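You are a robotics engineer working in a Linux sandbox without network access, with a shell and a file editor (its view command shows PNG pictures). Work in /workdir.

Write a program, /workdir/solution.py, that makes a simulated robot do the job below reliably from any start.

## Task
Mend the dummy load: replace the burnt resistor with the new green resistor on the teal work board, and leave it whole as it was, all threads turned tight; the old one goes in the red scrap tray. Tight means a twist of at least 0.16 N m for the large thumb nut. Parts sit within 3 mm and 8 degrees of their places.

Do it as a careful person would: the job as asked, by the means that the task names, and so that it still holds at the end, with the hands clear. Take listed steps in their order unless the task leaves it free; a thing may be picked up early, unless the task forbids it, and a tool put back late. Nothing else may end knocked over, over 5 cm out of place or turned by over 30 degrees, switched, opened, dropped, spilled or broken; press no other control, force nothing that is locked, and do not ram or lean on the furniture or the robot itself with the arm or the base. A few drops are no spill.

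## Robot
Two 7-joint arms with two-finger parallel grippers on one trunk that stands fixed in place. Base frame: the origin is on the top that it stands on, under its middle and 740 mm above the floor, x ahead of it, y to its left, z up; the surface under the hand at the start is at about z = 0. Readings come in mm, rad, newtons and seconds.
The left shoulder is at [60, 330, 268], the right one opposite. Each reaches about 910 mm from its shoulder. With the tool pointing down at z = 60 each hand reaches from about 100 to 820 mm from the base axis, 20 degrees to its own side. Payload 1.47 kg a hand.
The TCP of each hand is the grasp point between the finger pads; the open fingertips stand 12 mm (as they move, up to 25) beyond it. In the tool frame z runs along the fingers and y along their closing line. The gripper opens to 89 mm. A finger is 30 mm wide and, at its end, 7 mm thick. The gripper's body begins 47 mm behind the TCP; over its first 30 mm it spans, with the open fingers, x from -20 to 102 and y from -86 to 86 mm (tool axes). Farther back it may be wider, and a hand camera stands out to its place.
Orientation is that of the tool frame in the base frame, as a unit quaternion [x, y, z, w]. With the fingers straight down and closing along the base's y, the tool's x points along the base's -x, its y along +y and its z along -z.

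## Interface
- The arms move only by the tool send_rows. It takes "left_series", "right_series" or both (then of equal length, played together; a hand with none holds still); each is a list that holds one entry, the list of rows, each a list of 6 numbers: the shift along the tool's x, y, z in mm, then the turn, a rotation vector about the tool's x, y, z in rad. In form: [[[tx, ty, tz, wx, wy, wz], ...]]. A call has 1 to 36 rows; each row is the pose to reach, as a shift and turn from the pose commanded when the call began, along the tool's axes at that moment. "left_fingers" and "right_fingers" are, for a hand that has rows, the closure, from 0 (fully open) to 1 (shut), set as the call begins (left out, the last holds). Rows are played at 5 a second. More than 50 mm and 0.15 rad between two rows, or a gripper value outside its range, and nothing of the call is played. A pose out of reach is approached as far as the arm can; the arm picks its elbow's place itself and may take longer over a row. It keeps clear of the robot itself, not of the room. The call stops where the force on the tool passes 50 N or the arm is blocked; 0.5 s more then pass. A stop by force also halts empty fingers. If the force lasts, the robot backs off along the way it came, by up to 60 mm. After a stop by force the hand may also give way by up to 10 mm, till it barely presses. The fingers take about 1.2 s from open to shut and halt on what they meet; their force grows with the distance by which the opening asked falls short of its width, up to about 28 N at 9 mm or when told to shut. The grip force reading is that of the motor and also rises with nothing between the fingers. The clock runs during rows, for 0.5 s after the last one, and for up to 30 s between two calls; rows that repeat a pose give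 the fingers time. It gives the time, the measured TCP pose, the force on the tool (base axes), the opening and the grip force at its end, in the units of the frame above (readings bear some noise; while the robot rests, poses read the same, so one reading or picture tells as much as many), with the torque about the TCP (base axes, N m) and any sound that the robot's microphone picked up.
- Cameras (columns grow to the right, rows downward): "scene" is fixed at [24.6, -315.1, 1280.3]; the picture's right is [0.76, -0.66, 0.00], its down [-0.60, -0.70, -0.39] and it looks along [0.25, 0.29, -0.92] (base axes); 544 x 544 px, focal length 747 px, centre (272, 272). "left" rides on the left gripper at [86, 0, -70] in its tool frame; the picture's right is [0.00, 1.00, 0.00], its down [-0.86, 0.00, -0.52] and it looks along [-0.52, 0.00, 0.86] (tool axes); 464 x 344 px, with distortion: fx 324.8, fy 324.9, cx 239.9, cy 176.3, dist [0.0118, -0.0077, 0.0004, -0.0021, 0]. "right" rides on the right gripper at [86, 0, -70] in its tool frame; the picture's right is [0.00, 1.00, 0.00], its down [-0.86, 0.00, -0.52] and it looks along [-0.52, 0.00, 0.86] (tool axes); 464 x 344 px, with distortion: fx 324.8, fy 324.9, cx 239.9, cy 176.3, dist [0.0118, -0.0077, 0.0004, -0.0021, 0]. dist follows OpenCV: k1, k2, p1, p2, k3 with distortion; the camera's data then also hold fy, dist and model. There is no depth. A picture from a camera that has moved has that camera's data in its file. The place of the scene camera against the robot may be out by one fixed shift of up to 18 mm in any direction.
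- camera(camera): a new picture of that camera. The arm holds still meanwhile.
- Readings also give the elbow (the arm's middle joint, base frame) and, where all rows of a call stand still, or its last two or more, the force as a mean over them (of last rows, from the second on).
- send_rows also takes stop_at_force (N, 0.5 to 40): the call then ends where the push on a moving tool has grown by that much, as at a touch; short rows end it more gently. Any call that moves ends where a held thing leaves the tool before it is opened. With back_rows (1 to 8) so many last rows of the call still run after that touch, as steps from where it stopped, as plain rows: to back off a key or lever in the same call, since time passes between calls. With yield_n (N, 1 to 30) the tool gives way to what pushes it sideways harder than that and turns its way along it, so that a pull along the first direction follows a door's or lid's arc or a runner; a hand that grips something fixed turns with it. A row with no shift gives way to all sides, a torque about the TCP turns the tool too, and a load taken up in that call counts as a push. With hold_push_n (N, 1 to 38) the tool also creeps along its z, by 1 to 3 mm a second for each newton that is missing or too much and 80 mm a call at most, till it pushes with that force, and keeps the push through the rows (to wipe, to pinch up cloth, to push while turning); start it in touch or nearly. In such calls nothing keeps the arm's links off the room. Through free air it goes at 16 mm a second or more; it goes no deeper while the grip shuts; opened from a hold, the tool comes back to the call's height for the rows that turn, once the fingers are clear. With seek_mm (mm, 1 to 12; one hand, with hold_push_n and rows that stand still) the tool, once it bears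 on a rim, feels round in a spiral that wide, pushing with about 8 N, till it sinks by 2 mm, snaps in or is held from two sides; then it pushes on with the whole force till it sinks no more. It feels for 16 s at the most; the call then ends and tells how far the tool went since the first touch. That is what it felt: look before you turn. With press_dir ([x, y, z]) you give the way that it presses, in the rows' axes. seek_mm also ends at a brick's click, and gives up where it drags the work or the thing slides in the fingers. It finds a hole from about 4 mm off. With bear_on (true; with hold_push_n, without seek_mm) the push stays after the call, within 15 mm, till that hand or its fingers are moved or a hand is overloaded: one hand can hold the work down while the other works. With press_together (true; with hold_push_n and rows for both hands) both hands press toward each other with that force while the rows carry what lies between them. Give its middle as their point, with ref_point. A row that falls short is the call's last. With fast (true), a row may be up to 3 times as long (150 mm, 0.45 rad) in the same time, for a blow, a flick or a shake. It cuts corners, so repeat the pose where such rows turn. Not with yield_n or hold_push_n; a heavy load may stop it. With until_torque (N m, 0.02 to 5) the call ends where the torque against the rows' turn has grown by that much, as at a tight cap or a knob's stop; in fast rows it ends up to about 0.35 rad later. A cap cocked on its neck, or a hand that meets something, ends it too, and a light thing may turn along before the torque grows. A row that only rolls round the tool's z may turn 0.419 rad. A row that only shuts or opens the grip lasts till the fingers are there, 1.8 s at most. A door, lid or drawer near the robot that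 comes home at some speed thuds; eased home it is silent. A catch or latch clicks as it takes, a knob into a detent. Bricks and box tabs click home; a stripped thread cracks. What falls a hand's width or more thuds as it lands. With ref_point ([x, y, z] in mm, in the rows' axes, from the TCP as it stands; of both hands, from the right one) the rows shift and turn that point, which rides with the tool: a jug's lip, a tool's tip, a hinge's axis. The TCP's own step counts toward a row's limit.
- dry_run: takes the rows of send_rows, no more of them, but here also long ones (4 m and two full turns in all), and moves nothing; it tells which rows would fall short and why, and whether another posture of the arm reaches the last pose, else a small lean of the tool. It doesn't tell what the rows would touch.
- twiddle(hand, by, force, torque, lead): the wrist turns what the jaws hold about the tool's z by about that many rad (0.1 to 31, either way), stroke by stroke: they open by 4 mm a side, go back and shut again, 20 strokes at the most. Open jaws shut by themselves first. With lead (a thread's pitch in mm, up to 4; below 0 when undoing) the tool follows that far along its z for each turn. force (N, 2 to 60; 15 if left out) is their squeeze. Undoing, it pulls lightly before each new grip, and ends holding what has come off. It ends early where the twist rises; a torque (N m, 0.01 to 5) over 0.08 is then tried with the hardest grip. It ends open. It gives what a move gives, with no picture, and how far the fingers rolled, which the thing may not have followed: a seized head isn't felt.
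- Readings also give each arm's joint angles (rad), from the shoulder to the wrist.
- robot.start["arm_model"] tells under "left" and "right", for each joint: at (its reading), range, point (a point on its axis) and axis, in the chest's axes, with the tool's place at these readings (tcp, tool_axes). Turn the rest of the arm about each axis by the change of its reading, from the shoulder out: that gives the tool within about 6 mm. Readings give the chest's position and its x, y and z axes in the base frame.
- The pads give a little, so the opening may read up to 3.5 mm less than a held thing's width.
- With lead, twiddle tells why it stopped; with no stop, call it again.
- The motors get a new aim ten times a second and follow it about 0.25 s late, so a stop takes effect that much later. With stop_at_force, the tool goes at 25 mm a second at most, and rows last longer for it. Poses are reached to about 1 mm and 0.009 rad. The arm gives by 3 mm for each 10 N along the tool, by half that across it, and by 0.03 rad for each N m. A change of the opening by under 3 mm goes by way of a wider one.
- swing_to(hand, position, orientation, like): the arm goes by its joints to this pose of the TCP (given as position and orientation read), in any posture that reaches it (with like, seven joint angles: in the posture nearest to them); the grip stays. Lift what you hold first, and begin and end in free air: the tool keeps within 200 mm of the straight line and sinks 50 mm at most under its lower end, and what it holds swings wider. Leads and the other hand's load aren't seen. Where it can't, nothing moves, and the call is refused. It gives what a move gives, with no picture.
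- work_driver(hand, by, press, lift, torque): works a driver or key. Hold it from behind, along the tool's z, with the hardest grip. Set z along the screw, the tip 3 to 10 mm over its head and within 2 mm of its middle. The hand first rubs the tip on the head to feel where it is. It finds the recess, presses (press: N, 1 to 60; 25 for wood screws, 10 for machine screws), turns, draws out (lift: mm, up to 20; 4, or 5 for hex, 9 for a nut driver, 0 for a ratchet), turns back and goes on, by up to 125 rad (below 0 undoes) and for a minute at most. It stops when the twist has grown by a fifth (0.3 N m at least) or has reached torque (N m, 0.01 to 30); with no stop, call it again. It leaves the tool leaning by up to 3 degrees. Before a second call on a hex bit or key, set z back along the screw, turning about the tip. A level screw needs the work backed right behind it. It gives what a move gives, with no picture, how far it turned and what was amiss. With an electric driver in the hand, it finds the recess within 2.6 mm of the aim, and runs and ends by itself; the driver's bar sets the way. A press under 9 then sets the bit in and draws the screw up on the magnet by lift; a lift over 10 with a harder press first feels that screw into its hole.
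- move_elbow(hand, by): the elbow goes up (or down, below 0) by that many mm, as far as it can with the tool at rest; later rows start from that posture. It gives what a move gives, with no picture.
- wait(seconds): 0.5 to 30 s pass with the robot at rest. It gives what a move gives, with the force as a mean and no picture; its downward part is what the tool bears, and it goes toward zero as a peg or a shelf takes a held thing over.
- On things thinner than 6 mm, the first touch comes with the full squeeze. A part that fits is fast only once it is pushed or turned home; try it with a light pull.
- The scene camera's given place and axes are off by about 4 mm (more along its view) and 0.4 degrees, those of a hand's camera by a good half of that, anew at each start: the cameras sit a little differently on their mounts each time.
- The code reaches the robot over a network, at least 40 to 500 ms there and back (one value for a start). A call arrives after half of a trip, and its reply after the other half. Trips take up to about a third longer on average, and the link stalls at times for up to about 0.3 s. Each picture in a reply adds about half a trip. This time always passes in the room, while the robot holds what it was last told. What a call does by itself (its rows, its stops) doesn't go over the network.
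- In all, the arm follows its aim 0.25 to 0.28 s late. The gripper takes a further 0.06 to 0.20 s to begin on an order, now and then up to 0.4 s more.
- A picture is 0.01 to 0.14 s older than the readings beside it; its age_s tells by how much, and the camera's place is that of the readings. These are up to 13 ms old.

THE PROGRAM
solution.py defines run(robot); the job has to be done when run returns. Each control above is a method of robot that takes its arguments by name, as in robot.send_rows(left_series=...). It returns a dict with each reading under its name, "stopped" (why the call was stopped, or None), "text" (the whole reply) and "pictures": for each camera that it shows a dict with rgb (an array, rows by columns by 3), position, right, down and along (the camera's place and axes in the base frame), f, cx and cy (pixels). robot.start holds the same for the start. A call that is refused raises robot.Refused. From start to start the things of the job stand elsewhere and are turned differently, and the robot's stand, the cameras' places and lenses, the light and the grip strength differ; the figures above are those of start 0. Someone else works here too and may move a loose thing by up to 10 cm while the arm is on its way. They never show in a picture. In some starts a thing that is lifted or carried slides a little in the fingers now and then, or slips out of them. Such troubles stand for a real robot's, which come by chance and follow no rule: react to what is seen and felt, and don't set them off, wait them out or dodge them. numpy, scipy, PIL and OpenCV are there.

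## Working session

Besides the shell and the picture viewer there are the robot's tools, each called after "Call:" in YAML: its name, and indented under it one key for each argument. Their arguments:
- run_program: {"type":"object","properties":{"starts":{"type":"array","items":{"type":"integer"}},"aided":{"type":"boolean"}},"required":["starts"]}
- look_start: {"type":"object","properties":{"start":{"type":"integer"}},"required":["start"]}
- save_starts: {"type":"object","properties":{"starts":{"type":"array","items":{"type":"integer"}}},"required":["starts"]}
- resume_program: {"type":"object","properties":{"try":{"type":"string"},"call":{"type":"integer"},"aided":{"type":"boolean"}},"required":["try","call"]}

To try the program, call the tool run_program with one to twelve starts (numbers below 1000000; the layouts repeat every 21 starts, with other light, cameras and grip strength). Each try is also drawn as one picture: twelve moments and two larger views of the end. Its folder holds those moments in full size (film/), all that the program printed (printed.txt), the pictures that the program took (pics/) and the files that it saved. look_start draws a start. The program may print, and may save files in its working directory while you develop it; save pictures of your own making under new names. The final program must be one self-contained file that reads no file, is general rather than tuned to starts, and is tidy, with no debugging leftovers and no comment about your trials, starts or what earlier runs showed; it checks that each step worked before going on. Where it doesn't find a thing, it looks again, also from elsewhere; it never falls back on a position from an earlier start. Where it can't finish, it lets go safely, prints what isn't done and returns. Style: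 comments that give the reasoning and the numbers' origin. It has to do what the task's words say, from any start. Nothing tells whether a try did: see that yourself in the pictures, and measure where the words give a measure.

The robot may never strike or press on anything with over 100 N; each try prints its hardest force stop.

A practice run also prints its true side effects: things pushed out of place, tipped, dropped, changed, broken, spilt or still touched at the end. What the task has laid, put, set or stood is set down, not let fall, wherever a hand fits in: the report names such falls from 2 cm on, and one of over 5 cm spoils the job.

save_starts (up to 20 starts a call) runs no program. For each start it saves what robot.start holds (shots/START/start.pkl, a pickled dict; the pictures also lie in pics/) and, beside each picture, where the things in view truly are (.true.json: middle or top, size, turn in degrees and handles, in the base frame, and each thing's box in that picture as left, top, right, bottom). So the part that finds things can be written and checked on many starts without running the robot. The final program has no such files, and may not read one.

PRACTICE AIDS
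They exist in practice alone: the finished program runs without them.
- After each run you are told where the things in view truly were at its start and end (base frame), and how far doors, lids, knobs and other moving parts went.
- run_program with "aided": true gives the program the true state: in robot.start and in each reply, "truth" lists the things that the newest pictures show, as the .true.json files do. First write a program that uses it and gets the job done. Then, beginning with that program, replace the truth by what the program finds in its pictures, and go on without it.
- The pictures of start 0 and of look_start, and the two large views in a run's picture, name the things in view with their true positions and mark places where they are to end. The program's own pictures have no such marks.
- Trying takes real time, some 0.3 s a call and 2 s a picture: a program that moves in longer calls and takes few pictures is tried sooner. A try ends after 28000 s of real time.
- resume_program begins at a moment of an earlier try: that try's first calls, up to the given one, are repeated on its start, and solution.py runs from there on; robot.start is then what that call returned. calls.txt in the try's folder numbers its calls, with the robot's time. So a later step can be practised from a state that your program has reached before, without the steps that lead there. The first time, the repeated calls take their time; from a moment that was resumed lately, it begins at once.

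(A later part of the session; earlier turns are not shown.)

```bash
cd /workdir; cat src/c_arm.py; cat src/z_dev.py src/x_drop.py
```

```text
# ---------------------------------------------------------------------------------------------
# The arm. Yaw is the heading of the tool's x, the camera's side; at pitch 0 it points down.
# ---------------------------------------------------------------------------------------------

SHOULDER = np.array([60.0, 330.0, 268.0])
FULL_OPENING = 89.0
EMPTY = 8.0         # fingers that shut further hold nothing: no part is that thin
TRAVEL = 215.0      # the empty hand moves about at this height, well over the studs
WRIST_SWING = 2.35  # the last joint turns 3.05 each way; the rest is left for the elbow's play

# The hand camera in the tool frame, as the robot's description gives it.
CAMERA_PLACE = np.array([86.0, 0.0, -70.0])
CAMERA_TILT = np.arctan2(0.5171, 0.8559)
CAMERA_AXES = turn([0, -CAMERA_TILT, 0]) @ np.array([[0, -1, 0], [1, 0, 0], [0, 0, 1]])


def tool_axes(yaw, pitch=0.0):
    return turn(yaw * UP) @ np.diag([1.0, -1.0, -1.0]) @ turn([0, pitch, 0])


def outward(place):
    """The yaw at which the wrist is in the middle of its range over that place."""
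    return heading(place - SHOULDER)


def within_wrist(yaw, place):
    """Of the yaws that give this heading, the one that the wrist can reach there."""
    return outward(place) + wrap(yaw - outward(place))


def easy_yaw(yaw, place):
    """The nearest yaw that leaves the wrist some play there."""
    return np.clip(yaw, outward(place) - WRIST_SWING, outward(place) + WRIST_SWING)


def nearest_yaw(line, place):
    """Of the two yaws along a line of that heading, the one that is easier on the wrist."""
    return outward(place) + wrap(2 * (line - outward(place))) / 2


def park_right_arm(robot):
    """Stand the right arm up at its own side, out of the way of the left one and the cameras."""
    angles = [0.8, 0.1, -0.75, 0.9, 0.0, 1.7, -2.5]
    model = robot.start["arm_model"]["right"]
    axes, shift = np.eye(3), np.array(robot.start["chest position"], float)
    for axis, point, now, then in zip(model["axis"], model["point"], model["at"], angles):
        joint = turn(unit(np.array(axis)) * (then - now))
        axes, shift = axes @ joint, shift + axes @ (point - joint @ point)
    orientation = Rotation.from_matrix(axes @ np.array(model["tool_axes"]).T).as_quat()
    robot.swing_to(hand="right", position=(axes @ model["tcp"] + shift).tolist(),
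                   orientation=orientation.tolist(), like=angles)


class Arm:
    """The left arm and its camera.

    Rows count from the pose last commanded, and each move lands about 0.6 mm off it at random.
    So that pose is tracked here; taking it from the readings would add these errors up.
    """

    def __init__(self, robot):
        self.robot, self.reading = robot, robot.start
        self.held_width = None       # the opening on the part in hand, if there is one
        self.mount = np.zeros(6)     # the camera's shift (mm) and turn (rad) from its given place
        self.board_tint = None
        self.resync()

    def measured(self):
        return (np.array(self.reading["left_position"]),
                Rotation.from_quat(self.reading["left_orientation"]).as_matrix())

    def resync(self):
        """After most stops the robot's aim is wherever the tool got to."""
        self.position, axes = self.measured()
        rough = outward(self.position) + self.reading["left_joint angles"][6]
        self.yaw = rough + wrap(heading(axes[:, 1]) + np.pi / 2 - rough)
        self.pitch = np.arctan2(axes[2, 0], -axes[2, 2])
        self.adrift = True  # any sideways lean of that aim goes untracked

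    def swing(self, position, yaw, pitch, like):
        orientation = Rotation.from_matrix(tool_axes(yaw, pitch)).as_quat()
        self.reading = self.robot.swing_to(hand="left", position=position.tolist(),
                                           orientation=orientation.tolist(), like=[float(a) for a in like])
        self.position, self.yaw, self.pitch, self.adrift = position, yaw, pitch, False

    def get_ready(self):
        """Go to a posture, elbow up and wrist centred, from which rows reach the whole board."""
        place = SHOULDER + [300, -200, 80]
        self.swing(place, outward(place), 0.0, [-outward(place), -0.3, 0, 2.2, 0, 1.3, 0])

    def aim(self):
        return np.r_[self.position, self.yaw, self.pitch]

    def rows_through(self, aims):
        back = tool_axes(self.yaw, self.pitch).T
        return [np.r_[back @ (aim[:3] - self.position), Rotation.from_matrix(back @ tool_axes(*aim[3:])).as_rotvec()]
                for aim in aims]

    def reaches(self, position, yaw, pitch):
        """Whether the arm can travel over that pose and come down to it."""
        over = np.r_[at_height(position, TRAVEL), yaw, pitch]
        rows = self.rows_through([*np.linspace(self.aim(), over, 7)[1:], np.r_[position, yaw, pitch]])
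        return "every row is in reach" in self.robot.dry_run(left_series=[np.array(rows).tolist()])["text"]

    def play(self, rows, position, yaw, pitch, **options):
        """Send rows that end at that pose. Returns whether a touch or a twist stopped them."""
        self.reading = self.robot.send_rows(left_series=[np.asarray(rows, float).tolist()], **options)
        stopped, reached = self.reading["stopped"], self.measured()[0]
        if stopped and "row's line" in stopped:
            way = position - self.position
            share = np.clip((reached - self.position) @ way / max(way @ way, 1e-6), 0, 1)
            self.position = self.position + share * way
        elif stopped or np.linalg.norm(reached - position) > 8:
            self.resync()
        else:
            self.position, self.yaw, self.pitch = position, yaw, pitch
        expected = stopped and ("row's line" in stopped or "until_torque" in options)
        if stopped and not expected:
            self.reading = self.robot.wait(seconds=1.0)  # let emptied fingers close before judging
        if self.held_width and self.reading["left_width"] < EMPTY:
            self.held_width = None
            raise Setback("it slipped out of the fingers")
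        if stopped and not expected:
            raise Setback(stopped)
        return bool(stopped)

    def move(self, position=None, yaw=None, pitch=None, step=None, guard=None):
        """Go straight to a pose, `step` mm a row. Returns whether `guard` newtons stopped it."""
        start = self.aim()
        goal = np.r_[self.position if position is None else position,
                     self.yaw if yaw is None else yaw, self.pitch if pitch is None else pitch]
        way = goal - start
        length, angle = np.linalg.norm(way[:3]), np.linalg.norm(way[3:])
        step = step or (30 if self.held_width else 45)
        count = int(max(1, np.ceil(length / step), np.ceil(angle / 0.14)))
        if count > 33 or angle > 3:  # too many rows for one call, or a turn that is ambiguous
            middle = start + way / 2
            return (self.move(middle[:3], *middle[3:], step, guard)
                    or self.move(goal[:3], *goal[3:], step, guard))
        easing = [1 - 0.25 / count] if length / count > 15 else []
        rows = self.rows_through([start + share * way for share in [*np.arange(1, count) / count, *easing, 1, 1]])
        return self.play(rows, goal[:3], *goal[3:], **({"stop_at_force": guard} if guard else {}))

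    def roll(self, angle, rise=0.0, **options):
        """Turn the upright tool anticlockwise as seen from above, and rise meanwhile."""
        count = int(abs(angle) / 0.4) + 1
        rows = np.outer(np.arange(1, count + 1) / count, [0, 0, -rise, 0, 0, -angle])
        return self.play(rows, self.position + rise * UP, self.yaw + angle, 0.0, **options)

    def rise(self, height=TRAVEL):
        if self.position[2] < height - 1:
            self.move(at_height(self.position, height))

    def travel(self, position, yaw, pitch=0.0):
        """Rise first, and then go across."""
        self.rise(min(position[2], TRAVEL))
        if self.adrift:  # a swing to the same pose makes the aim known again
            with contextlib.suppress(self.robot.Refused):
                self.swing(self.position, self.yaw, self.pitch, self.reading["left_joint angles"])
        if not np.allclose(self.aim(), np.r_[position, yaw, pitch], atol=0.002):
            self.move(position, yaw, pitch)

    def open(self, width):
        self.held_width = None
        self.play([np.zeros(6)], self.position, self.yaw, self.pitch, left_fingers=max(0.0, 1 - width / FULL_OPENING))

    def shut(self):
        opening = self.reading["left_width"]
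        self.play([np.zeros(6)], self.position, self.yaw, self.pitch, left_fingers=1.0)
        if self.reading["left_width"] < EMPTY:
            self.open(opening)
            raise Setback("the fingers did not shut on it")
        self.held_width = self.reading["left_width"]

    def twiddle(self, **options):
        self.reading = self.robot.twiddle(hand="left", **options)
        self.resync()
        return self.reading["stopped"] or ""

    def camera_pose(self, position, axes):
        """From the tool's pose: the place that comes with a picture is 2 mm out in the base frame."""
        return position + axes @ (CAMERA_PLACE + self.mount[:3]), axes @ turn(self.mount[3:]) @ CAMERA_AXES

    def look(self):
        picture = self.robot.camera(camera="left")["pictures"]["left"]
        view = View(picture, *self.camera_pose(*self.measured()), self.board_tint)
        view.tool = self.measured()
        return view

    def look_down(self, eye, yaw=0.0):
        """A picture from that place, with the camera pointing straight down."""
        self.travel(eye - tool_axes(yaw, CAMERA_TILT) @ CAMERA_PLACE, yaw, CAMERA_TILT)
        return self.look()

    def calibrate(self, marks, spots):
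        """Find the camera's true mount from (view, number, pixel) sightings of fixed spots.

        The spots' heights are known; their rough places are refined with it and returned.
        """
        def misses(x):
            self.mount = x[:6]
            spots[:, :2] = x[6:].reshape(-1, 2)
            for view, _, _ in marks:
                view.eye, view.axes = self.camera_pose(*view.tool)
            seen = [view.project(spots[number]) - pixel for view, number, pixel in marks]
            # Outlines are good to 0.3 px; the mount is given to about 2.5 mm and 0.005 rad.
            return np.r_[np.ravel(seen) / 0.3, x[:3] / 2.5, x[3:6] / 0.005]

        start = np.r_[np.zeros(6), spots[:, :2].ravel()]
        misses(least_squares(misses, start, x_scale="jac", loss="soft_l1", f_scale=3).x)
        return spots


# ======== practice only: logging wrapper ========
import pickle, time, traceback
np.set_printoptions(precision=1, suppress=True, linewidth=250)
_run = run
LOG = None
SPY = None
def log(*a):
    print(*a, file=LOG, flush=True)
class Spy:
    def __init__(s, robot):
        s.r = robot; s.Refused = robot.Refused; s.start = robot.start; s.last = robot.start; s.pics = []; s.truth = robot.start.get('truth'); s.n = 0; s.hook = None
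    def __getattr__(s, name):
        def call(**k):
            if s.hook: k = s.hook(name, k) or k
            s.n += 1
            try: r = getattr(s.r, name)(**k)
            except s.Refused as e:
                log('REFUSED', name, e); raise
            if r.get('truth'): s.truth = r['truth']
            if name == 'camera':
                p = dict(r['pictures'][k['camera']]); p['rgb'] = cv2.imencode('.png', p['rgb'])[1]
                tag = '>'.join(f.name for f in traceback.extract_stack()[:-1] if f.name not in ('run', '<lambda>', 'look', 'bring', 'w', '<listcomp>', '<module>') and 'solution' in f.filename)
                s.pics.append(dict(tag=tag, pic=p, truth=r.get('truth'), read={a: v for a, v in s.last.items() if a.startswith('left') or a == 'time_s'}))
                log('PIC', len(s.pics) - 1, tag)
            elif 'left_position' in r:
                s.last = r
                o = {a: (round(b, 2) if isinstance(b, float) else b) for a, b in k.items() if 'series' not in a and a not in ('position', 'orientation', 'like')}
                R = Rotation.from_quat(r['left_orientation']).as_matrix()
                extra = [l for l in r['text'].split('\n') if not l.startswith(('right', 'chest', 'left_', 'time_s', 'left joints', 'stops so'))]
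                log('#%d t%.1f' % (s.n, r['time_s']), name, o, 'p', np.array(r['left_position']), 'yaw %.0f' % np.degrees(heading(R[:, 0])), 'q7 %.1f' % r['left_joint angles'][6], 'F', np.array(r['left_wrist_force']), 'Tz', r['left_wrist_torque'][2], 'w', r['left_width'], extra or '')
            return r
        return call
NAMES = {'nut': 'large thumb nut', 'cover': 'vented cover', 'new': 'green resistor', 'burnt': 'burnt resistor', 'tray': 'red scrap tray', 'load': 'dummy load base'}
def true_near(part, c):
    name = [v for k, v in NAMES.items() if k in part.name][0]
    T = [t for t in (SPY.truth or []) if t['name'] == name and 'centre' in t]
    if not T: return 'no truth'
    t = min(T, key=lambda t: gap(t['centre'], c)); dz = {'large thumb nut': 2.4, 'vented cover': 35, 'red scrap tray': 13}.get(name, 0)
    if name == 'large thumb nut': dz *= np.cos(np.radians(t.get('tilt', 0)))
    return 'err %s tilt %s' % (c - np.array(t['centre']) - dz * UP, t.get('tilt'))
def after(cls, name, note):
    f = getattr(cls, name)
    def w(self, *a, **k):
        try: r = f(self, *a, **k)
        except (Setback, Trouble) as e:
            log('  !!', name, repr(e)); raise
        note(self, r, *a); return r
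    setattr(cls, name, w)
after(Bench, 'candidates', lambda b, r, part, *a: log('  cand', part.name, [('%.2f/%.2f' % (sc / max(su, 1e-6), su), p.centre.round(1).tolist(), p.axis.round(2).tolist()) for sc, p, su in r[:3]], true_near(part, r[0][1].centre) if r else ''))
after(Bench, 'spots', lambda b, r, part, g, p: log('  spot', part.name, r[0][0].centre, 'yaw %.0f pitch %.0f' % (np.degrees(r[0][1]), np.degrees(p))))
after(Bench, 'grasp', lambda b, g, part: log('  grasp', part.name, part.pose.centre, part.pose.axis.round(2).tolist(), 'off', g.offset, 'yaw %.0f pitch %.0f down %.0f w %.0f' % (*np.degrees([g.yaw, g.pitch, g.set_down]), g.width), true_near(part, part.pose.centre)))
after(Bench, 'calibrate', lambda b, r, v: log('  mount', b.arm.mount[:3], b.arm.mount[3:] * 1000, [true_near(n, n.pose.centre) for n in b.nuts]))
after(Job, 'measure_grip', lambda j, r, part: log('  grip', j.grip.centre, true_near(part, j.arm.measured()[0] + j.arm.measured()[1] @ j.grip.centre)))
for _n in ('pick_up', 'lay_down', 'insert', 'reach_for', 'put_in_tray', 'screw_on'):
    after(Job, _n, lambda j, r, part, *a, _n=_n: log('== t%.0f' % SPY.last['time_s'], _n, part.name))
_init = Job.__init__
def _i(self, robot):
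    _init(self, robot); SPY.job = self
Job.__init__ = _i
def run(robot):
    global LOG, SPY
    LOG = open('log.txt', 'w'); SPY = Spy(robot); t0 = time.time()
    if 'inject' in globals(): inject(SPY)
    try: globals().get('practice', _run)(SPY)
    except Exception as e:
        traceback.print_exc(file=LOG); print('CRASH', repr(e))
    finally:
        b = SPY.job.bench
        pickle.dump(SPY.pics, open('pics.pkl', 'wb')); pickle.dump((SPY.job.arm.mount, SPY.job.arm.board_tint, b.chart and vars(b.chart)), open('state.pkl', 'wb'))
        print('wall %.0f sim %.0f pics %d' % (time.time() - t0, SPY.last['time_s'], len(SPY.pics))); LOG.close()

def practice(robot):
    rng = np.random.default_rng(int(np.asarray(robot.start['pictures']['scene']['rgb']).sum()) % 100000)
    job = Job(robot); arm, bench = job.arm, job.bench
    steps = dict(enumerate(s for _, s in job.steps()))
    def true_of(part):
        name = [v for k, v in NAMES.items() if k in part.name][0]
        return [(t['centre'], t.get('tilt')) for t in SPY.truth if t['name'] == name and gap(t['centre'], part.pose.centre) < 30]
    def drop(part):
        load = bench.load.pose.centre
        mode = rng.choice(['edge', 'edge', 'pitch', 'pitch'])
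        if mode == 'edge':
            place = load + [rng.choice([-1, 1]) * rng.uniform(5, 48), rng.uniform(-80, 80), 0]; pitch = rng.uniform(-0.1, 0.1)
        else:
            place = bench.spots(part, job.grip, 0.0)[int(rng.integers(300))][0].centre; pitch = rng.uniform(0.3, 1.0)
        job.carry(part, place, outward(place) + rng.uniform(-.7, .7), pitch)
        arm.open(50); part.pose = Pose(at_height(place, BOARD_TOP + part.kind.stand), UP); job.grip = None
        log('DROP', part.name, mode, place)
    def trial(part, put, n):
        for k in range(n):
            t0 = SPY.last['time_s']
            try:
                if part is bench.burnt and bench.in_tray(part):
                    bench.find(part)
                    if not part.upright(): return True
                    job.pick_up(part); drop(part)
                else: job.bring(part, drop)
                job.bring(part, put)
                log('RESULT ok', part.name, true_of(part), 't %.0f' % (SPY.last['time_s'] - t0))
            except (Trouble, Setback) as e:
                log('RESULT FAILED', part.name, e); print('FAILED', part.name, e); job.stand_clear(); return False
        return True
    global print
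    print = lambda *a, **k: __builtins__['print'](*a, **k) if k or 'Trying again' not in str(a) else log('SETBACK', *a)
    steps[0](); steps[1]()
    trial(bench.nuts[0], job.lay_down, 4)
    steps[2]()
    trial(bench.nuts[1], job.lay_down, 1)
    steps[3](); steps[4]()
    trial(bench.burnt, job.put_in_tray, 2)
    trial(bench.new, job.lay_down, 3)
    job.stand_clear()
```

```bash
cd /workdir; cat src/d_bench.py
```

```text
# ---------------------------------------------------------------------------------------------
# The bench: where the parts are, and where there is room
# ---------------------------------------------------------------------------------------------

NUT_HOME = COVER_TOP + NUT.stand          # height of a nut's middle when it is screwed down,
NUT_LOOSE = NUT_HOME + THREAD_LENGTH      # and when it only rests on the start of the thread
LOOKOUT = 450.0                           # from this height the camera sees the board's whole depth

FINGER_REACH = 25.0  # of the tips beyond the TCP, when the fingers are nearly shut
PAD = 18.0           # round parts are held this far beyond the TCP, so that the tips clear the board
CLEARANCE = 22.0     # the fingers open by this much more than what they take
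# The hand can pitch this far down at the board: a quarter turn, enough to stand a fallen part up.
PITCHES = np.radians([-30, -15, 0, 20, 40, 60])
PITCHED_SWING = 0.8  # only with the wrist this near its middle does the forearm stay well up

# offset: of the TCP from the part's middle; width: of the part between the fingers; axis: the
# part's, toward the end that is to be its top; set_down: the pitch at which to let go of it.
Grasp = namedtuple("Grasp", "offset yaw pitch width axis set_down")


class Part:
    """A thing of the job. `sure` is the share of its outline that a close look must confirm.

    Upright, it is gripped across `width`, with the TCP `grip` mm above its pose's centre.
    """

    def __init__(self, name, kind, sure, width=0.0, grip=0.0):
        self.name, self.kind, self.sure, self.width, self.grip = name, kind, sure, width, grip
        self.opening = width + CLEARANCE
        self.pose = None  # as last seen
        self.missed = []  # grasps that did not work where it is now

    def upright(self):
        if isinstance(self.kind, Oblong):
            return True
        return (abs(self.pose.axis[2]) if self.kind.reversible else self.pose.axis[2]) > np.cos(0.2)

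    def block(self):
        """(pose, plan size, top) of a box round it."""
        kind, (centre, axis) = self.kind, self.pose
        top = centre[2] + (kind.height(-axis) if isinstance(kind, Round) else 0)
        return Pose(centre, level(heading(axis))), kind.plan(axis), top


def covers(pose, size, place):
    offset = (place - pose.centre) @ turn(heading(pose.axis) * UP)
    return bool(np.all(np.abs(offset[:2]) < np.array(size) / 2))


def spread(*spans):
    """Points that fill a box, at most 10 mm apart."""
    ticks = [np.linspace(low, high, int(np.ceil((high - low) / 10)) + 1) for low, high in spans]
    return np.stack(np.meshgrid(*ticks), -1).reshape(-1, len(spans))


@functools.cache
def hand_points(opening):
    """Points on the lower faces of fingertips, fingers, body, camera and wrist, in the tool frame."""
    boxes = [(-15, 15, opening / 2 + 10, FINGER_REACH, 12), (-17, 17, opening / 2 + 32, 12, -43),
             (-20, 102, 86, -43, -73), (-50, 102, 86, -73, -110), (-55, 55, 55, -110, -215), (-112, 55, 60, -215, -290)]
    return np.vstack([spread(xs, (-side, side), zs) for back, front, side, low, high in boxes
                      for xs, zs in (((back, front), (low, low)), ((back, back), (high, low)), ((front, front), (high, low)))])


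def set_down_pitch(axis):
    """The pitch that brings a round part, held with this axis in the tool frame, nearest upright.

    If upright is out of range it is laid on its side, or failing that on its head.
    """
    pitches = wrap(np.arctan2(axis[0], -axis[2]) + np.pi / 2 * np.array([0, 1, -1, 2])).round(3)
    return next(pitch for pitch in pitches if PITCHES[0] - 0.06 < pitch < PITCHES[-1] + 0.06)


class Bench:
    """Finds the parts with the hand camera and keeps track of them."""

    def __init__(self, arm):
        self.arm = arm
        self.load = Part("dummy load", SHUT_LOAD, sure=0.45)
        self.tray = Part("scrap tray", TRAY, sure=0.35)
        self.cover = Part("cover", COVER, sure=0.7, width=46, grip=1)
        self.nuts = [Part(f"{which} nut", NUT, sure=0.5, width=25, grip=18) for which in ("first", "second")]
        self.new = Part("new resistor", RESISTOR, sure=0.45, width=19, grip=35)
        self.burnt = Part("burnt resistor", BURNT, sure=0.3, width=19, grip=35)
        self.socket = None  # the burnt resistor's, as an offset along the load
        self.chart = None

    # Places on the load

    def on_load(self, offset, z):
        return at_height(self.load.pose.centre + offset * self.load.pose.axis, z)

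    def seat(self, socket):
        return Pose(self.on_load(socket, BASE_TOP + RESISTOR.stand), UP)

    def in_socket(self, part):
        return (part in (self.new, self.burnt) and self.socket is not None and part.pose is not None
                and np.linalg.norm(part.pose.centre - self.seat(self.socket).centre) < 6)

    def in_tray(self, part):
        return self.floor_under(part, part.pose.centre) == TRAY_FLOOR

    def stud_under(self, part, pose):
        """The stud that the part must be on at this pose, if any."""
        on_top = part in self.nuts and pose.centre[2] > COVER_TOP and pose.axis[2] > 0.9
        return next((stud for stud in STUDS if on_top and gap(self.on_load(stud, 0), pose.centre) < 10), None)

    def occupant(self, view, socket):
        """RESISTOR, BURNT or None: a good one shows its green side, the burnt one a brown cap."""
        seat = self.seat(socket)
        if view.match(RESISTOR, seat) > 0.45:
            return RESISTOR
        cap = arc(seat.centre + RESISTOR.stand * UP, UP, level(0), 5.0, 12)[0]
        return BURNT if view.has("brown", cap).mean() > 0.5 else None

    # The first look round

    def survey(self, scene):
        """Chart the board, find the load, the tray and the new resistor, and calibrate."""
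        middle = self.board_in(scene)
        for _ in range(3):
            views = [self.arm.look_down(eye) for eye in self.lookouts(middle)[:3]]
            board = np.vstack([view.tint[teal(view.tint)] for view in views])
            if not len(board):
                middle = self.board_in(self.arm.robot.camera(camera="scene")["pictures"]["scene"])
                continue
            self.arm.board_tint = np.median(board, 0)
            for view in views:
                view.board_tint = self.arm.board_tint
            self.chart = Chart(views, middle)
            if gap(self.chart.middle, middle) < 60:
                break
            middle = self.chart.middle
        if self.chart is None:
            raise Trouble("the teal board is not in sight")
        self.pick_out(self.load, views)
        self.calibrate(views)
        self.chart.explain(self.load.pose, np.add(BASE_SIZE, (2 * PLUG, 0)))
        for part in (self.tray, self.new):
            self.pick_out(part, views)
            self.chart.explain(*part.block()[:2])

    def board_in(self, scene):
        """The board's middle by the scene camera, which is good to some cm; else below the hand."""
        view = View(scene, np.array(scene["position"], float),
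                    np.array([scene["right"], scene["down"], scene["along"]], float).T)
        mask = cv2.morphologyEx(teal(view.tint).astype(np.uint8), cv2.MORPH_OPEN, np.ones((5, 5), np.uint8))
        if np.count_nonzero(mask) < 1000:
            return at_height(self.arm.position, BOARD_TOP)
        points = view.on_level(np.argwhere(mask)[:, ::-1], BOARD_TOP)
        return np.percentile(points, [2, 98], axis=0).mean(0)  # the arms hide some of it

    @staticmethod
    def lookouts(middle):
        """Camera places; the first three see past the fingers to every spot on the board."""
        shifts = [(-20, 150), (-20, 0), (-20, -150), (120, -230), (120, 0), (120, 230), (-90, 80), (-90, -200)]
        return [at_height(middle[:2] + shift, LOOKOUT) for shift in shifts]

    def pick_out(self, part, views):
        found = [entry for view in views for entry in self.candidates(part, view)]
        if found:
            self.note(part, max(found, key=lambda entry: entry[0])[1])
        else:
            self.find(part)

    def calibrate(self, views):
        """See both nuts from far, near and four sides: that fixes camera and load to 0.4 mm."""
        for _ in range(2):
            views = views + [self.arm.look_down(self.on_load(0, STUD_TIP + 200))]
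            for yaw in np.linspace(1, -1, 4) * WRIST_SWING:
                self.arm.move(self.on_load(0, 175), outward(self.load.pose.centre) + yaw, 0.0)
                views.append(self.arm.look())
            marks = []
            for view in views:
                for guess in sightings(view, NUT, [COVER_TOP]):
                    stud = self.stud_under(self.nuts[0], guess)
                    if stud is not None:
                        pose, support = fit(view, NUT.outline, guess, (3, 3, 0))
                        if support > 0.6:
                            marks.append((view, STUDS.index(stud), view.project(pose.centre)))
            if len(marks) >= 9:
                break
            views = []
            self.find(self.load)
        else:
            raise Trouble("the two thumb nuts are not to be seen on the load")
        spots = self.arm.calibrate(marks, np.array([self.on_load(stud, NUT_HOME) for stud in STUDS]))
        self.load.pose = Pose(at_height(spots.mean(0), COVER_TOP), unit(spots[1] - spots[0]))
        self.cover.pose = self.load.pose
        for nut, spot in zip(self.nuts, spots):
            nut.pose = Pose(spot, UP)

    # Finding a part

    def floor_under(self, part, place):
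        """Height of what would bear the part there; None among the clutter beside the board."""
        if part is self.tray:
            return BOARD_TOP
        if part is not self.load:
            if part is not self.cover and covers(self.cover.pose, COVER.size, place):
                return self.cover.pose.centre[2]
            if covers(self.load.pose, BASE_SIZE, place):
                return BASE_TOP
            if covers(self.tray.pose, TRAY.size, place):
                return TRAY_FLOOR
        cell = self.chart.cell(place)
        return BOARD_TOP if self.chart.board[cell] else None if self.chart.clutter[cell] else 0.0

    def twins(self, part):
        """Middles of the things that look just like the part."""
        if part in self.nuts:
            return [nut.pose.centre for nut in self.nuts if nut is not part and nut.pose]
        if part is self.new and self.socket is not None:
            return [self.seat(socket).centre for socket in SOCKETS if socket != self.socket]
        return []

    def candidates(self, part, view, guesses=()):
        """(score, pose, support) for each place where the view may show the part, best first."""
        def is_twin(place):
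            sight = unit(place - view.eye)
            return any(np.linalg.norm(np.cross(twin - view.eye, sight)) < 12 for twin in self.twins(part))

        def may_rest(place, floor):
            round_about = place + 8 * np.array([level(quarter * np.pi / 2) for quarter in range(4)])
            return any(self.floor_under(part, spot) == floor for spot in round_about) and not is_twin(place)

        kind = part.kind
        floors = {0.0, BOARD_TOP, TRAY_FLOOR, BASE_TOP, self.cover.pose.centre[2] if self.cover.pose else 0.0}
        guesses = [*guesses, *sightings(view, kind, floors, may_rest)[:8]]
        fits = [fit(view, kind.outline, guess, (4, 4, 0), (0, 0, 12 if isinstance(kind, Round) else 3))
                for guess in guesses]
        if part.width and not any(support >= part.sure for _, support in fits):  # it may be propped up
            fits += [fit(view, kind.outline, guess, (4, 4, 8), (8, 8, 8), reaches=(12, 8, 6, 4, 3, 2, 2))
                     for guess in guesses[:4]]
        found = []
        for pose, support in fits:
            match = view.match(kind, pose)
            if match > 0.45 and not is_twin(pose.centre):
                found.append((match * support * (1.15 if abs(pose.axis[2]) > 0.999 else 1), pose, support))
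        return sorted(found, key=lambda entry: -entry[0])

    def note(self, part, pose):
        """Keep the pose. A thing that looks the same both ways round keeps its sense."""
        if part.kind.reversible:
            sense = part.pose.axis if part.pose else level(outward(pose.centre)) + 2 * UP
            pose = Pose(pose.centre, pose.axis * (1 if pose.axis @ sense >= 0 else -1))
        if part is self.load and part.kind is SHUT_LOAD:
            self.cover.pose = pose
            if part.pose and gap(part.pose.centre, pose.centre) < 2:
                return  # within the cover's play on its studs: the load itself has not moved
        part.pose = pose

    def recognise(self, part, view):
        """Update the part's pose from a close look, if that shows it beyond doubt."""
        guesses = [part.pose]
        stud = self.stud_under(part, part.pose)
        if stud is not None:
            guesses = [Pose(self.on_load(stud, z), UP) for z in (NUT_HOME, NUT_LOOSE)]
        found = self.candidates(part, view, guesses)
        if not found or found[0][2] < part.sure:
            return False
        pose = found[0][1]
        stud = self.stud_under(part, pose)
        if stud is not None:  # its height is where the line of sight to it passes the stud
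            sight, axis = pose.centre - view.eye, self.on_load(stud, 0)
            share = (axis - view.eye)[:2] @ sight[:2] / (sight[:2] @ sight[:2])
            pose = Pose(at_height(axis, np.clip(view.eye[2] + share * sight[2], NUT_HOME, NUT_LOOSE)), UP)
        self.note(part, pose)
        return True

    def stays(self, part):
        """Whether a new look shows the part where it was, or its colour if it is half hidden."""
        before, view = part.pose, self.arm.look()
        if not self.recognise(part, view):
            return view.match(part.kind, before) > 0.35
        swing = np.linalg.norm(part.pose.axis - before.axis) * max(part.kind.plan(before.axis)) / 2
        return max(np.linalg.norm(part.pose.centre - before.centre), swing) < 4

    def confirm(self, part):
        """Look at the part from right above it, if need be from two sides. Returns the view of it."""
        arm, misses = self.arm, 0
        for _ in range(4):
            before = part.pose.centre
            yaw = self.view_yaw(part)
            if misses:
                yaw -= np.copysign(2.0, yaw - outward(before))
            arm.travel(at_height(before, max(TRAVEL, arm.position[2]) if arm.held_width else TRAVEL), yaw)
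            view = arm.look()
            if not self.recognise(part, view):
                misses += 1
                if misses == 2:
                    break
            elif gap(before, part.pose.centre) < 15:
                return view
        return None

    def find(self, part):
        """Look where the part was, then at the load, then all over. Returns the view of it."""
        if part.pose and not self.in_socket(part) and (view := self.confirm(part)):
            return view
        last = part.pose
        if isinstance(part.kind, Round):  # it may be in the load, or have been moved with it
            view = self.find(self.load)
            if self.socket is not None and self.occupant(view, self.socket) is part.kind:
                part.pose = self.seat(self.socket)
                return view
        nearby = [at_height(last.centre, 330)] if last else []
        for eye in nearby + self.lookouts(self.chart.middle):
            tried = []
            for _, pose, _ in self.candidates(part, self.arm.look_down(eye)):
                if len(tried) < 3 and all(gap(pose.centre, place) > 30 for place in tried):
                    tried.append(pose.centre)
                    self.note(part, pose)
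                    if view := self.confirm(part):
                        return view
                    part.pose = last
        raise Trouble(f"the {part.name} is nowhere to be seen")

    # Room for the hand

    def blocks(self, but):
        """The known things but one, as (pose, plan size, top)."""
        def post(offset, width, top):
            return Pose(self.on_load(offset, top), self.load.pose.axis), (width, width), top

        tray, load = self.tray.pose, self.load.pose
        return [self.tray.block(), (tray, np.subtract(TRAY.size, 12), TRAY_FLOOR),
                (load, np.add(BASE_SIZE, (2 * PLUG, 0)), BASE_TOP),
                *(post(socket, 27, SOCKET_RIM) for socket in SOCKETS),
                *(post(socket, 19, BASE_TOP + RESISTOR.length) for socket in SOCKETS if socket != self.socket),
                *(part.block() for part in (self.new, self.burnt, self.cover, *self.nuts) if part.pose and part is not but),
                *(post(stud, 7, STUD_TIP) for stud in STUDS)]

    def fixed_yaw(self, part):
        """The yaw for a part that leaves no choice, else None."""
        centre, axis = part.pose
        if part is self.cover:
            return within_wrist(heading(axis), centre)
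        if part is self.tray or self.in_socket(part):  # in the load the fingers only fit across the row
            return nearest_yaw(heading(axis if part is self.tray else self.load.pose.axis), centre)
        return outward(centre) if self.stud_under(part, part.pose) is not None else None

    def view_yaw(self, part):
        if part is self.load:  # from its side, where its resistors do not hide each other
            return nearest_yaw(heading(part.pose.axis) + np.pi / 2, part.pose.centre)
        return self.grasps(part)[0].yaw

    def holds(self, part):
        """(grasp, flaw) for each way to take a loose round part, whatever stands round it."""
        kind, (centre, axis) = part.kind, part.pose
        if part.upright():
            yaws = outward(centre) + np.linspace(-1, 1, 25) * WRIST_SWING
            ends = [UP]
        else:
            yaws = within_wrist(heading(axis) + np.arange(8) * np.pi / 4, centre)[::1 if axis[2] < -0.9 else 2]
            ends = [axis, -axis] if kind.reversible else [axis]
        for yaw, pitch, end, aside in itertools.product(yaws, PITCHES, ends, (0, -10, 10)):
            swing = abs(yaw - outward(centre))
            if swing > (WRIST_SWING + 0.2 if abs(pitch) < 0.4 else PITCHED_SWING):
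                continue
            axes = tool_axes(yaw, pitch)
            endwise = abs(end @ axes[:, 1]) > 0.4  # the fingers close on its ends, not on its flanks
            offset = (0 if endwise else part.grip - PAD) * end - axes @ [aside, 0, PAD]
            tips = offset[2] - FINGER_REACH * np.cos(pitch) - 15 * abs(np.sin(pitch))
            lift = max(0, 2 - kind.height(axis) - tips)  # that keeps the fingertips off the floor
            # What the grasp leaves to be done: setting the part down first, and any tilt after that.
            set_down = pitch if endwise else set_down_pitch(axes.T @ end)
            after = tool_axes(0, set_down) @ axes.T @ end
            chores = 10 * bool(pitch or not part.upright()) + 10 * np.arccos(np.clip(after[2], -1, 1)) + 5 * endwise
            flaw = chores + 1.5 * lift + 3 * swing + 2 * abs(pitch) + 0.3 * abs(aside)
            yield Grasp(offset + lift * UP, yaw, pitch, kind.plan(axis)[0 if endwise else 1], end, set_down), flaw

    def grasps(self, part):
        """The ways to take the part, best first: clear of other things, and with it in sight."""
        centre, yaw = part.pose.centre, self.fixed_yaw(part)
        if yaw is not None:
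            return [Grasp(part.grip * UP, yaw, 0.0, part.width, part.pose.axis if part is self.cover else UP, 0.0)]
        room = self.chart.room(self.blocks(part))

        def merit(hold):
            grasp, flaw = hold
            tcp, axes = centre + grasp.offset, tool_axes(grasp.yaw, grasp.pitch)
            hand = room(tcp + hand_points(round(grasp.width + CLEARANCE)) @ axes.T)
            sight = room(np.linspace(centre, tcp + axes @ CAMERA_PLACE, 15)[2:])
            missed = sum(abs(grasp.yaw - old.yaw) + abs(grasp.pitch - old.pitch) < 0.5 for old in part.missed)
            return min(hand, 20) + 2 * min(hand - 4, 0) + 0.5 * np.clip(sight, -5, 15) - flaw - 15 * missed

        return [grasp for grasp, _ in sorted(self.holds(part), key=merit, reverse=True)]

    def grasp(self, part):
        for grasp in self.grasps(part)[:40]:
            if self.arm.reaches(part.pose.centre + grasp.offset, grasp.yaw, grasp.pitch):
                return grasp
        raise Trouble(f"the {part.name} is out of reach")

    def spots(self, part, grip, pitch):
        """(pose, yaw) for each spot to lay the part at, the roomiest and handiest first.

        grip is its pose in the tool frame, and pitch the hand's when it lets go.
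        """
        kind, blocks = part.kind, self.blocks(part)
        if part in self.nuts and self.socket is None:  # the cover comes off next, and needs the most room
            pose, _ = self.spots(self.cover, Pose(self.cover.grip * UP, level(0)), 0.0)[0]
            blocks.append((pose, COVER.size, pose.centre[2]))
        room = self.chart.room(blocks)

        # All as seen from the board under the part's middle, at yaw 0.
        axis = tool_axes(0, pitch) @ grip.axis
        middle = (BOARD_TOP + kind.height(axis)) * UP
        points = np.vstack([hand_points(round(part.opening)), np.linspace(grip.centre, CAMERA_PLACE, 15)])
        hand = middle + (points - grip.centre) @ tool_axes(0, pitch).T
        length, width = kind.plan(axis)
        foot = spread((-length / 2, length / 2), (-width / 2, width / 2), (0.5, 0.5)) @ turn(heading(axis) * UP).T
        # A part that is not upright yet is taken again with the hand at an end of its pitch.
        ends = [] if part is self.cover or axis[2] > 0.9 else PITCHES[[0, -1]]
        later = [middle + (points - PAD * UP) @ tool_axes(0, end).T for end in ends]

        places = self.chart.places
        places = places[(gap(places, SHOULDER) > (400 if pitch or later else 280)) & (gap(places, SHOULDER) < 580)]
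        yaws = heading(self.load.pose.axis) + np.pi / 4 * np.arange(8)
        spots = []
        for yaw in yaws:
            swing = np.abs(wrap(yaw - heading((places - SHOULDER).T)))
            near = places[swing < (PITCHED_SWING if pitch or later else WRIST_SWING)]
            for_hand, for_foot, *for_later = (room(near[:, None] + shape[shape[:, 2] < Chart.TALL] @ turn(yaw * UP).T)
                                              for shape in (hand, foot, *later))
            # Well away from the other things it neither hides them nor is in the way of taking them.
            merit = (np.minimum(for_hand, 25) + 0.4 * np.minimum(for_foot, 60) + sum(np.minimum(for_later, 20))
                     - 0.03 * gap(near, self.load.pose.centre) - 2 * np.abs(wrap(yaw - heading((near - SHOULDER).T))))
            fits = np.minimum(for_hand, for_foot) > 3
            spots += [(score, Pose(place + middle, turn(yaw * UP) @ axis), within_wrist(yaw, place))
                      for score, place in zip(merit[fits], near[fits])]
        if not spots:
            raise Trouble(f"there is no room on the board for the {part.name}")
        return [spot[1:] for spot in sorted(spots, key=lambda spot: -spot[0])]
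```

```bash
cd /workdir; cat src/e_job.py
```

```text
# ---------------------------------------------------------------------------------------------
# The job
# ---------------------------------------------------------------------------------------------

TRIES = 8
CARRY = 150.0                # underside of a carried part: it clears the studs even if it slides
STROKE = 2 * WRIST_SWING     # of the wrist, on a nut
STROKE_RISE = PITCH * STROKE / (2 * np.pi)
STROKE_OPENING = 36.0
TIGHT = 0.35                 # twice the 0.16 N m asked for, as the wrist's reading is noisy
# Sockets, holes and nuts have about 1 mm of play. After a miss the aim is moved round by this.
NUDGES = [(0, 0), (0, 0), (1.2, 0), (-1.2, 0), (0, 1.2), (0, -1.2), (1.5, 1.5), (-1.5, 1.5), (-1.5, -1.5), (1.5, -1.5)]


class Job:
    def __init__(self, robot):
        self.robot = robot
        self.arm = Arm(robot)
        self.bench = Bench(self.arm)
        self.held = None   # the part last gripped,
        self.grasp = None  # how it was taken,
        self.grip = None   # and its pose in the tool frame, for as long as it is carried

    def steps(self):
        bench = self.bench
        return [
            ("find the parts", self.look_round),
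            ("take off the first nut", lambda: self.bring(bench.nuts[0], self.lay_down)),
            ("take off the second nut", lambda: self.bring(bench.nuts[1], self.lay_down)),
            ("take off the cover", self.take_off_cover),
            ("put the burnt resistor in the scrap tray", self.scrap_burnt),
            ("plug in the new resistor", lambda: self.bring(bench.new, self.plug_in)),
            ("put the cover back", lambda: self.bring(bench.cover, self.put_cover_on)),
            ("screw on and tighten the first nut", lambda: self.bring(bench.nuts[0], self.screw_on)),
            ("screw on and tighten the second nut", lambda: self.bring(bench.nuts[1], self.screw_on)),
            ("check the finished work", self.check_result),
        ]

    # Taking and putting

    def bring(self, part, put):
        """Pick the part up and put(part) it; after any setback find it again and start over."""
        bench = self.bench
        for _ in range(TRIES):
            try:
                if self.arm.held_width:  # it is askew or would not go in: take it and the load afresh
                    self.empty_hand()
                    bench.find(bench.load)
                bench.find(part)
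                if part is not bench.burnt or not bench.in_tray(part):
                    self.pick_up(part)
                    put(part)
                return
            except Setback as setback:
                print(f"The {part.name}: {setback}. Trying again.")
        raise Trouble(f"the {part.name} did not get there in {TRIES} tries")

    def empty_hand(self):
        """Set down what is carried. A nut that is still on its thread is only let go."""
        if self.grip:
            self.lay_down(self.held)
        else:
            self.arm.open(STROKE_OPENING)

    def reach_for(self, part):
        """Bring the open fingers round the part, watching on the way down that it stays put."""
        arm, bench = self.arm, self.bench
        for _ in range(3):
            grasp = bench.grasp(part)
            part.missed.append(grasp)
            arm.open(grasp.width + CLEARANCE)
            arm.travel(at_height(part.pose.centre + grasp.offset, TRAVEL), grasp.yaw, grasp.pitch)
            # First stop: the fingertips 12 mm over its top.
            over = part.block()[2] + 12 + FINGER_REACH - (part.pose.centre + grasp.offset)[2]
            for height in (over, 0):
                if arm.move(part.pose.centre + grasp.offset + height * UP, guard=6):
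                    break
                # One in a socket is placed by the load, and is hard to see among its neighbours.
                if not bench.in_socket(part) and not bench.stays(part):
                    break
            else:
                return grasp
            bench.find(part)
        raise Setback("the fingers could not get round it")

    def pick_up(self, part):
        arm, bench = self.arm, self.bench
        self.held, self.grasp, self.grip = part, self.reach_for(part), None
        if bench.stud_under(part, part.pose) is not None:
            self.unscrew(part)
        else:
            arm.shut()
        position, axes = arm.measured()
        self.grip = Pose(axes.T @ (part.pose.centre - position), axes.T @ self.grasp.axis)
        start = arm.position
        if arm.move(start + 25 * UP, guard=15):
            arm.move(start, guard=4)
            arm.open(self.grasp.width + CLEARANCE)
            raise Setback("it is caught on something")
        part.missed = []
        if part is bench.cover:
            bench.load.kind, bench.load.pose = OPEN_LOAD, Pose(bench.on_load(0, BASE_TOP), bench.load.pose.axis)
        arm.move(at_height(start, self.carry_height(part)))
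        # The pads may give by 3.5 mm.
        if self.grasp.pitch or not part.upright() or not -4.5 < arm.held_width - part.width < 2.5:
            raise Setback("it has to be stood up first")

    def carry_height(self, part):
        return CARRY + part.kind.stand + np.linalg.norm(self.grip.centre)

    def carry(self, part, place, yaw, pitch=0.0):
        """Take the part over that place. It is turned at the end that is further from the load."""
        arm, load = self.arm, self.bench.load.pose.centre
        start, goal = (at_height(end, self.carry_height(part)) for end in (arm.position, place))
        if gap(start, load) > gap(goal, load):
            arm.travel(start, easy_yaw(yaw, start))
        else:
            arm.travel(goal, easy_yaw(arm.yaw, goal))
        arm.travel(goal, yaw, pitch)

    def measure_grip(self, part):
        """See how the part sits in the fingers now; it may have slid down in them."""
        view = self.arm.look()
        position, axes = view.tool
        centre, axis = position + axes @ self.grip.centre, axes @ self.grip.axis
        # Its colour shows the slide to a few mm; its edges settle the matter.
        slid = sorted((Pose(centre - slide * UP, axis) for slide in range(-9, 28, 3)),
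                      key=lambda pose: -view.match(part.kind, pose))
        pose, support = max((fit(view, part.kind.outline, guess, (1, 1, 3), (0, 0, 1), axes, (6, 4, 3, 2, 2))
                             for guess in [Pose(centre, axis), *slid[:3]]), key=lambda result: result[1])
        if support < part.sure:
            raise Setback("it sits askew in the fingers")
        self.grip = Pose(axes.T @ (pose.centre - position), axes.T @ pose.axis)

    def tcp_for(self, centre):
        """Where the TCP must be for the held part's middle to be there."""
        return centre - tool_axes(self.arm.yaw, self.arm.pitch) @ self.grip.centre

    def touch_down(self, part, pose):
        """Lower the part until it bears, and let go."""
        tcp = self.tcp_for(pose.centre)
        if not (self.arm.move(tcp + 10 * UP, guard=4) or self.arm.move(tcp - 15 * UP, step=3, guard=3)):
            raise Setback("there was nothing under it")
        self.release(part, pose)

    def release(self, part, pose):
        self.arm.open(self.grasp.width + CLEARANCE)
        part.pose, self.grip = pose, None

    def lay_down(self, part):
        """Set the part on a free spot of the board, as near to upright as the hand can turn it."""
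        bench, pitch = self.bench, self.grasp.set_down
        for pose, yaw in bench.spots(part, self.grip, pitch)[:40]:
            if self.arm.reaches(pose.centre - tool_axes(yaw, pitch) @ self.grip.centre, yaw, pitch):
                break
        else:
            raise Trouble(f"no free spot for the {part.name} is in reach")
        self.carry(part, pose.centre, yaw, pitch)
        self.touch_down(part, pose)
        bench.find(part)
        if bench.floor_under(part, part.pose.centre) != BOARD_TOP:
            raise Setback("it did not stay on the board")

    def insert(self, part, centre, yaw, depth, in_view=0.0):
        """Lower the part into its seat, whose rim it meets `depth` mm before it is home.

        From `in_view` mm over home upward, nothing stands between it and the camera.
        """
        arm = self.arm
        self.carry(part, centre, yaw)
        self.measure_grip(part)
        for nudge in NUDGES:
            aim = centre + [*nudge, 0]
            arm.move(self.tcp_for(aim) + (max(depth, in_view) + 6) * UP, guard=6)
            self.measure_grip(part)
            tcp = self.tcp_for(aim)
            if not (arm.move(tcp + (depth + 4) * UP, guard=6) or arm.move(tcp - 6 * UP, step=2.5, guard=3.5)):
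                break
            short = arm.measured()[0][2] - tcp[2]
            if abs(short) < 4:
                return
            if short < 0:
                break
            arm.move(arm.position + 5 * UP)
        raise Setback("it would not go home")

    # The steps

    def look_round(self):
        park_right_arm(self.robot)
        self.arm.get_ready()
        self.bench.survey(self.robot.start["pictures"]["scene"])

    def unscrew(self, nut):
        """Undo the nut between the open fingers, stroke by stroke, and end up holding it."""
        arm = self.arm
        arm.roll(outward(nut.pose.centre) - WRIST_SWING - arm.yaw)
        for _ in range(14):
            arm.shut()
            arm.roll(STROKE, STROKE_RISE)
            nut.pose = Pose(nut.pose.centre + STROKE_RISE * UP, UP)
            if nut.pose.centre[2] > NUT_LOOSE - 0.5:  # it is off when a light pull lifts it
                start = arm.position
                if not arm.move(start + 4 * UP, step=0.5, guard=3):
                    nut.pose = Pose(nut.pose.centre + 4 * UP, UP)
                    return
                arm.move(start)
            arm.open(STROKE_OPENING)
            arm.roll(-STROKE)
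        raise Setback("it does not come off its stud")

    def take_off_cover(self):
        bench = self.bench
        bench.find(bench.load)
        self.bring(bench.cover, self.lay_down)

    def scrap_burnt(self):
        bench = self.bench
        for _ in range(3):
            view = bench.find(bench.load)
            occupants = [bench.occupant(view, socket) for socket in SOCKETS]
            if occupants.count(RESISTOR) == len(SOCKETS) - 1 and BURNT in occupants:
                break
        else:
            raise Trouble("no single resistor in the load looks burnt")
        bench.socket = SOCKETS[occupants.index(BURNT)]
        bench.burnt.pose = bench.seat(bench.socket)
        self.bring(bench.burnt, self.put_in_tray)
        if bench.occupant(bench.find(bench.load), bench.socket) is not None:
            raise Trouble("the burnt resistor's socket is not empty")

    def put_in_tray(self, part):
        bench, tray = self.bench, self.bench.tray
        self.carry(part, tray.pose.centre, bench.fixed_yaw(tray))
        for _ in range(TRIES):
            bench.find(tray)
            centre = at_height(tray.pose.centre, TRAY_FLOOR + part.kind.stand)
            self.carry(part, centre, bench.fixed_yaw(tray))
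            # A last look with the resistor's foot still well over the rim.
            if not self.arm.move(self.tcp_for(centre) + 45 * UP, guard=4) and bench.stays(tray):
                break
        else:
            raise Setback("the tray does not stay put")
        self.touch_down(part, Pose(centre, UP))
        bench.find(tray)
        bench.find(part)
        if not bench.in_tray(part):
            raise Setback("it is not in the tray")

    def plug_in(self, part):
        bench = self.bench
        centre = bench.seat(bench.socket).centre
        yaw = nearest_yaw(heading(bench.load.pose.axis), centre)
        self.insert(part, centre, yaw, SOCKET_RIM - BASE_TOP, in_view=STUD_TIP - BASE_TOP)
        self.release(part, Pose(centre, UP))
        bench.find(part)
        if not bench.in_socket(part):
            raise Setback("it is not in its socket")

    def put_cover_on(self, cover):
        bench, load = self.bench, self.bench.load
        centre = at_height(load.pose.centre, COVER_TOP)
        # Its top is 2 mm thick and goes over the studs.
        self.insert(cover, centre, within_wrist(heading(load.pose.axis), centre), STUD_TIP - COVER_TOP + 2)
        self.release(cover, Pose(centre, load.pose.axis))
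        bench.find(cover)
        if np.linalg.norm(cover.pose.centre - centre) > 2.5:
            raise Setback("it does not sit on the load")
        load.kind, load.pose = SHUT_LOAD, Pose(centre, load.pose.axis)

    def screw_on(self, nut):
        arm, bench = self.arm, self.bench
        centre = bench.on_load(STUDS[bench.nuts.index(nut)], NUT_LOOSE)
        middle = outward(centre)
        self.insert(nut, centre, easy_yaw(arm.yaw, centre), STUD_TIP - (NUT_LOOSE - NUT.stand))
        # The stud holds it now. Grip it anew about the stud's axis and run it down.
        self.release(nut, Pose(centre, UP))
        arm.move(centre + nut.grip * UP)
        for _ in range(12):
            arm.roll(middle + WRIST_SWING - arm.yaw)
            arm.shut()
            sink = min(STROKE_RISE, arm.position[2] - NUT_HOME - nut.grip)
            snug = arm.roll(-STROKE, -sink, until_torque=0.1)
            arm.open(STROKE_OPENING)
            if snug:
                break
        else:
            raise Setback("its thread does not catch")
        arm.move(at_height(centre, NUT_HOME + nut.grip), middle)
        if not any("torque asked for" in arm.twiddle(by=6, torque=TIGHT, lead=PITCH) for _ in range(3)):
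            raise Setback("it does not get tight")
        nut.pose = Pose(at_height(centre, NUT_HOME), UP)
        self.confirm_home(nut)

    def confirm_home(self, nut):
        self.bench.find(nut)
        if self.bench.stud_under(nut, nut.pose) is None or nut.pose.centre[2] > NUT_HOME + 2.5:
            raise Setback("it is not down on the cover")

    def check_result(self):
        bench = self.bench
        bench.find(bench.tray)
        self.bring(bench.burnt, self.put_in_tray)  # only a look, if it is still there
        bench.find(bench.load)
        for nut in bench.nuts:
            self.confirm_home(nut)

    def stand_clear(self):
        """Set down anything still held, and take the hand away."""
        for _ in range(2):
            if self.arm.held_width:
                with contextlib.suppress(Setback, Trouble, self.robot.Refused):
                    self.empty_hand()
        with contextlib.suppress(Setback, self.robot.Refused):
            if self.arm.held_width:  # no better place: let go wherever it first bears
                self.arm.move(at_height(self.arm.position, FINGER_REACH), guard=3)
                self.arm.open(self.grasp.width + CLEARANCE)
            self.arm.rise(TRAVEL + 60)


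def run(robot):
    job = Job(robot)
    steps = job.steps()
    for number, (_, step) in enumerate(steps):
        try:
            step()
        except (Setback, Trouble, robot.Refused) as reason:
            print(f"Stopped: {reason}. Not done: " + "; ".join(name for name, _ in steps[number:]) + ".")
            break
    else:
        print("The dummy load is mended, and the burnt resistor is in the scrap tray.")
    job.stand_clear()
```

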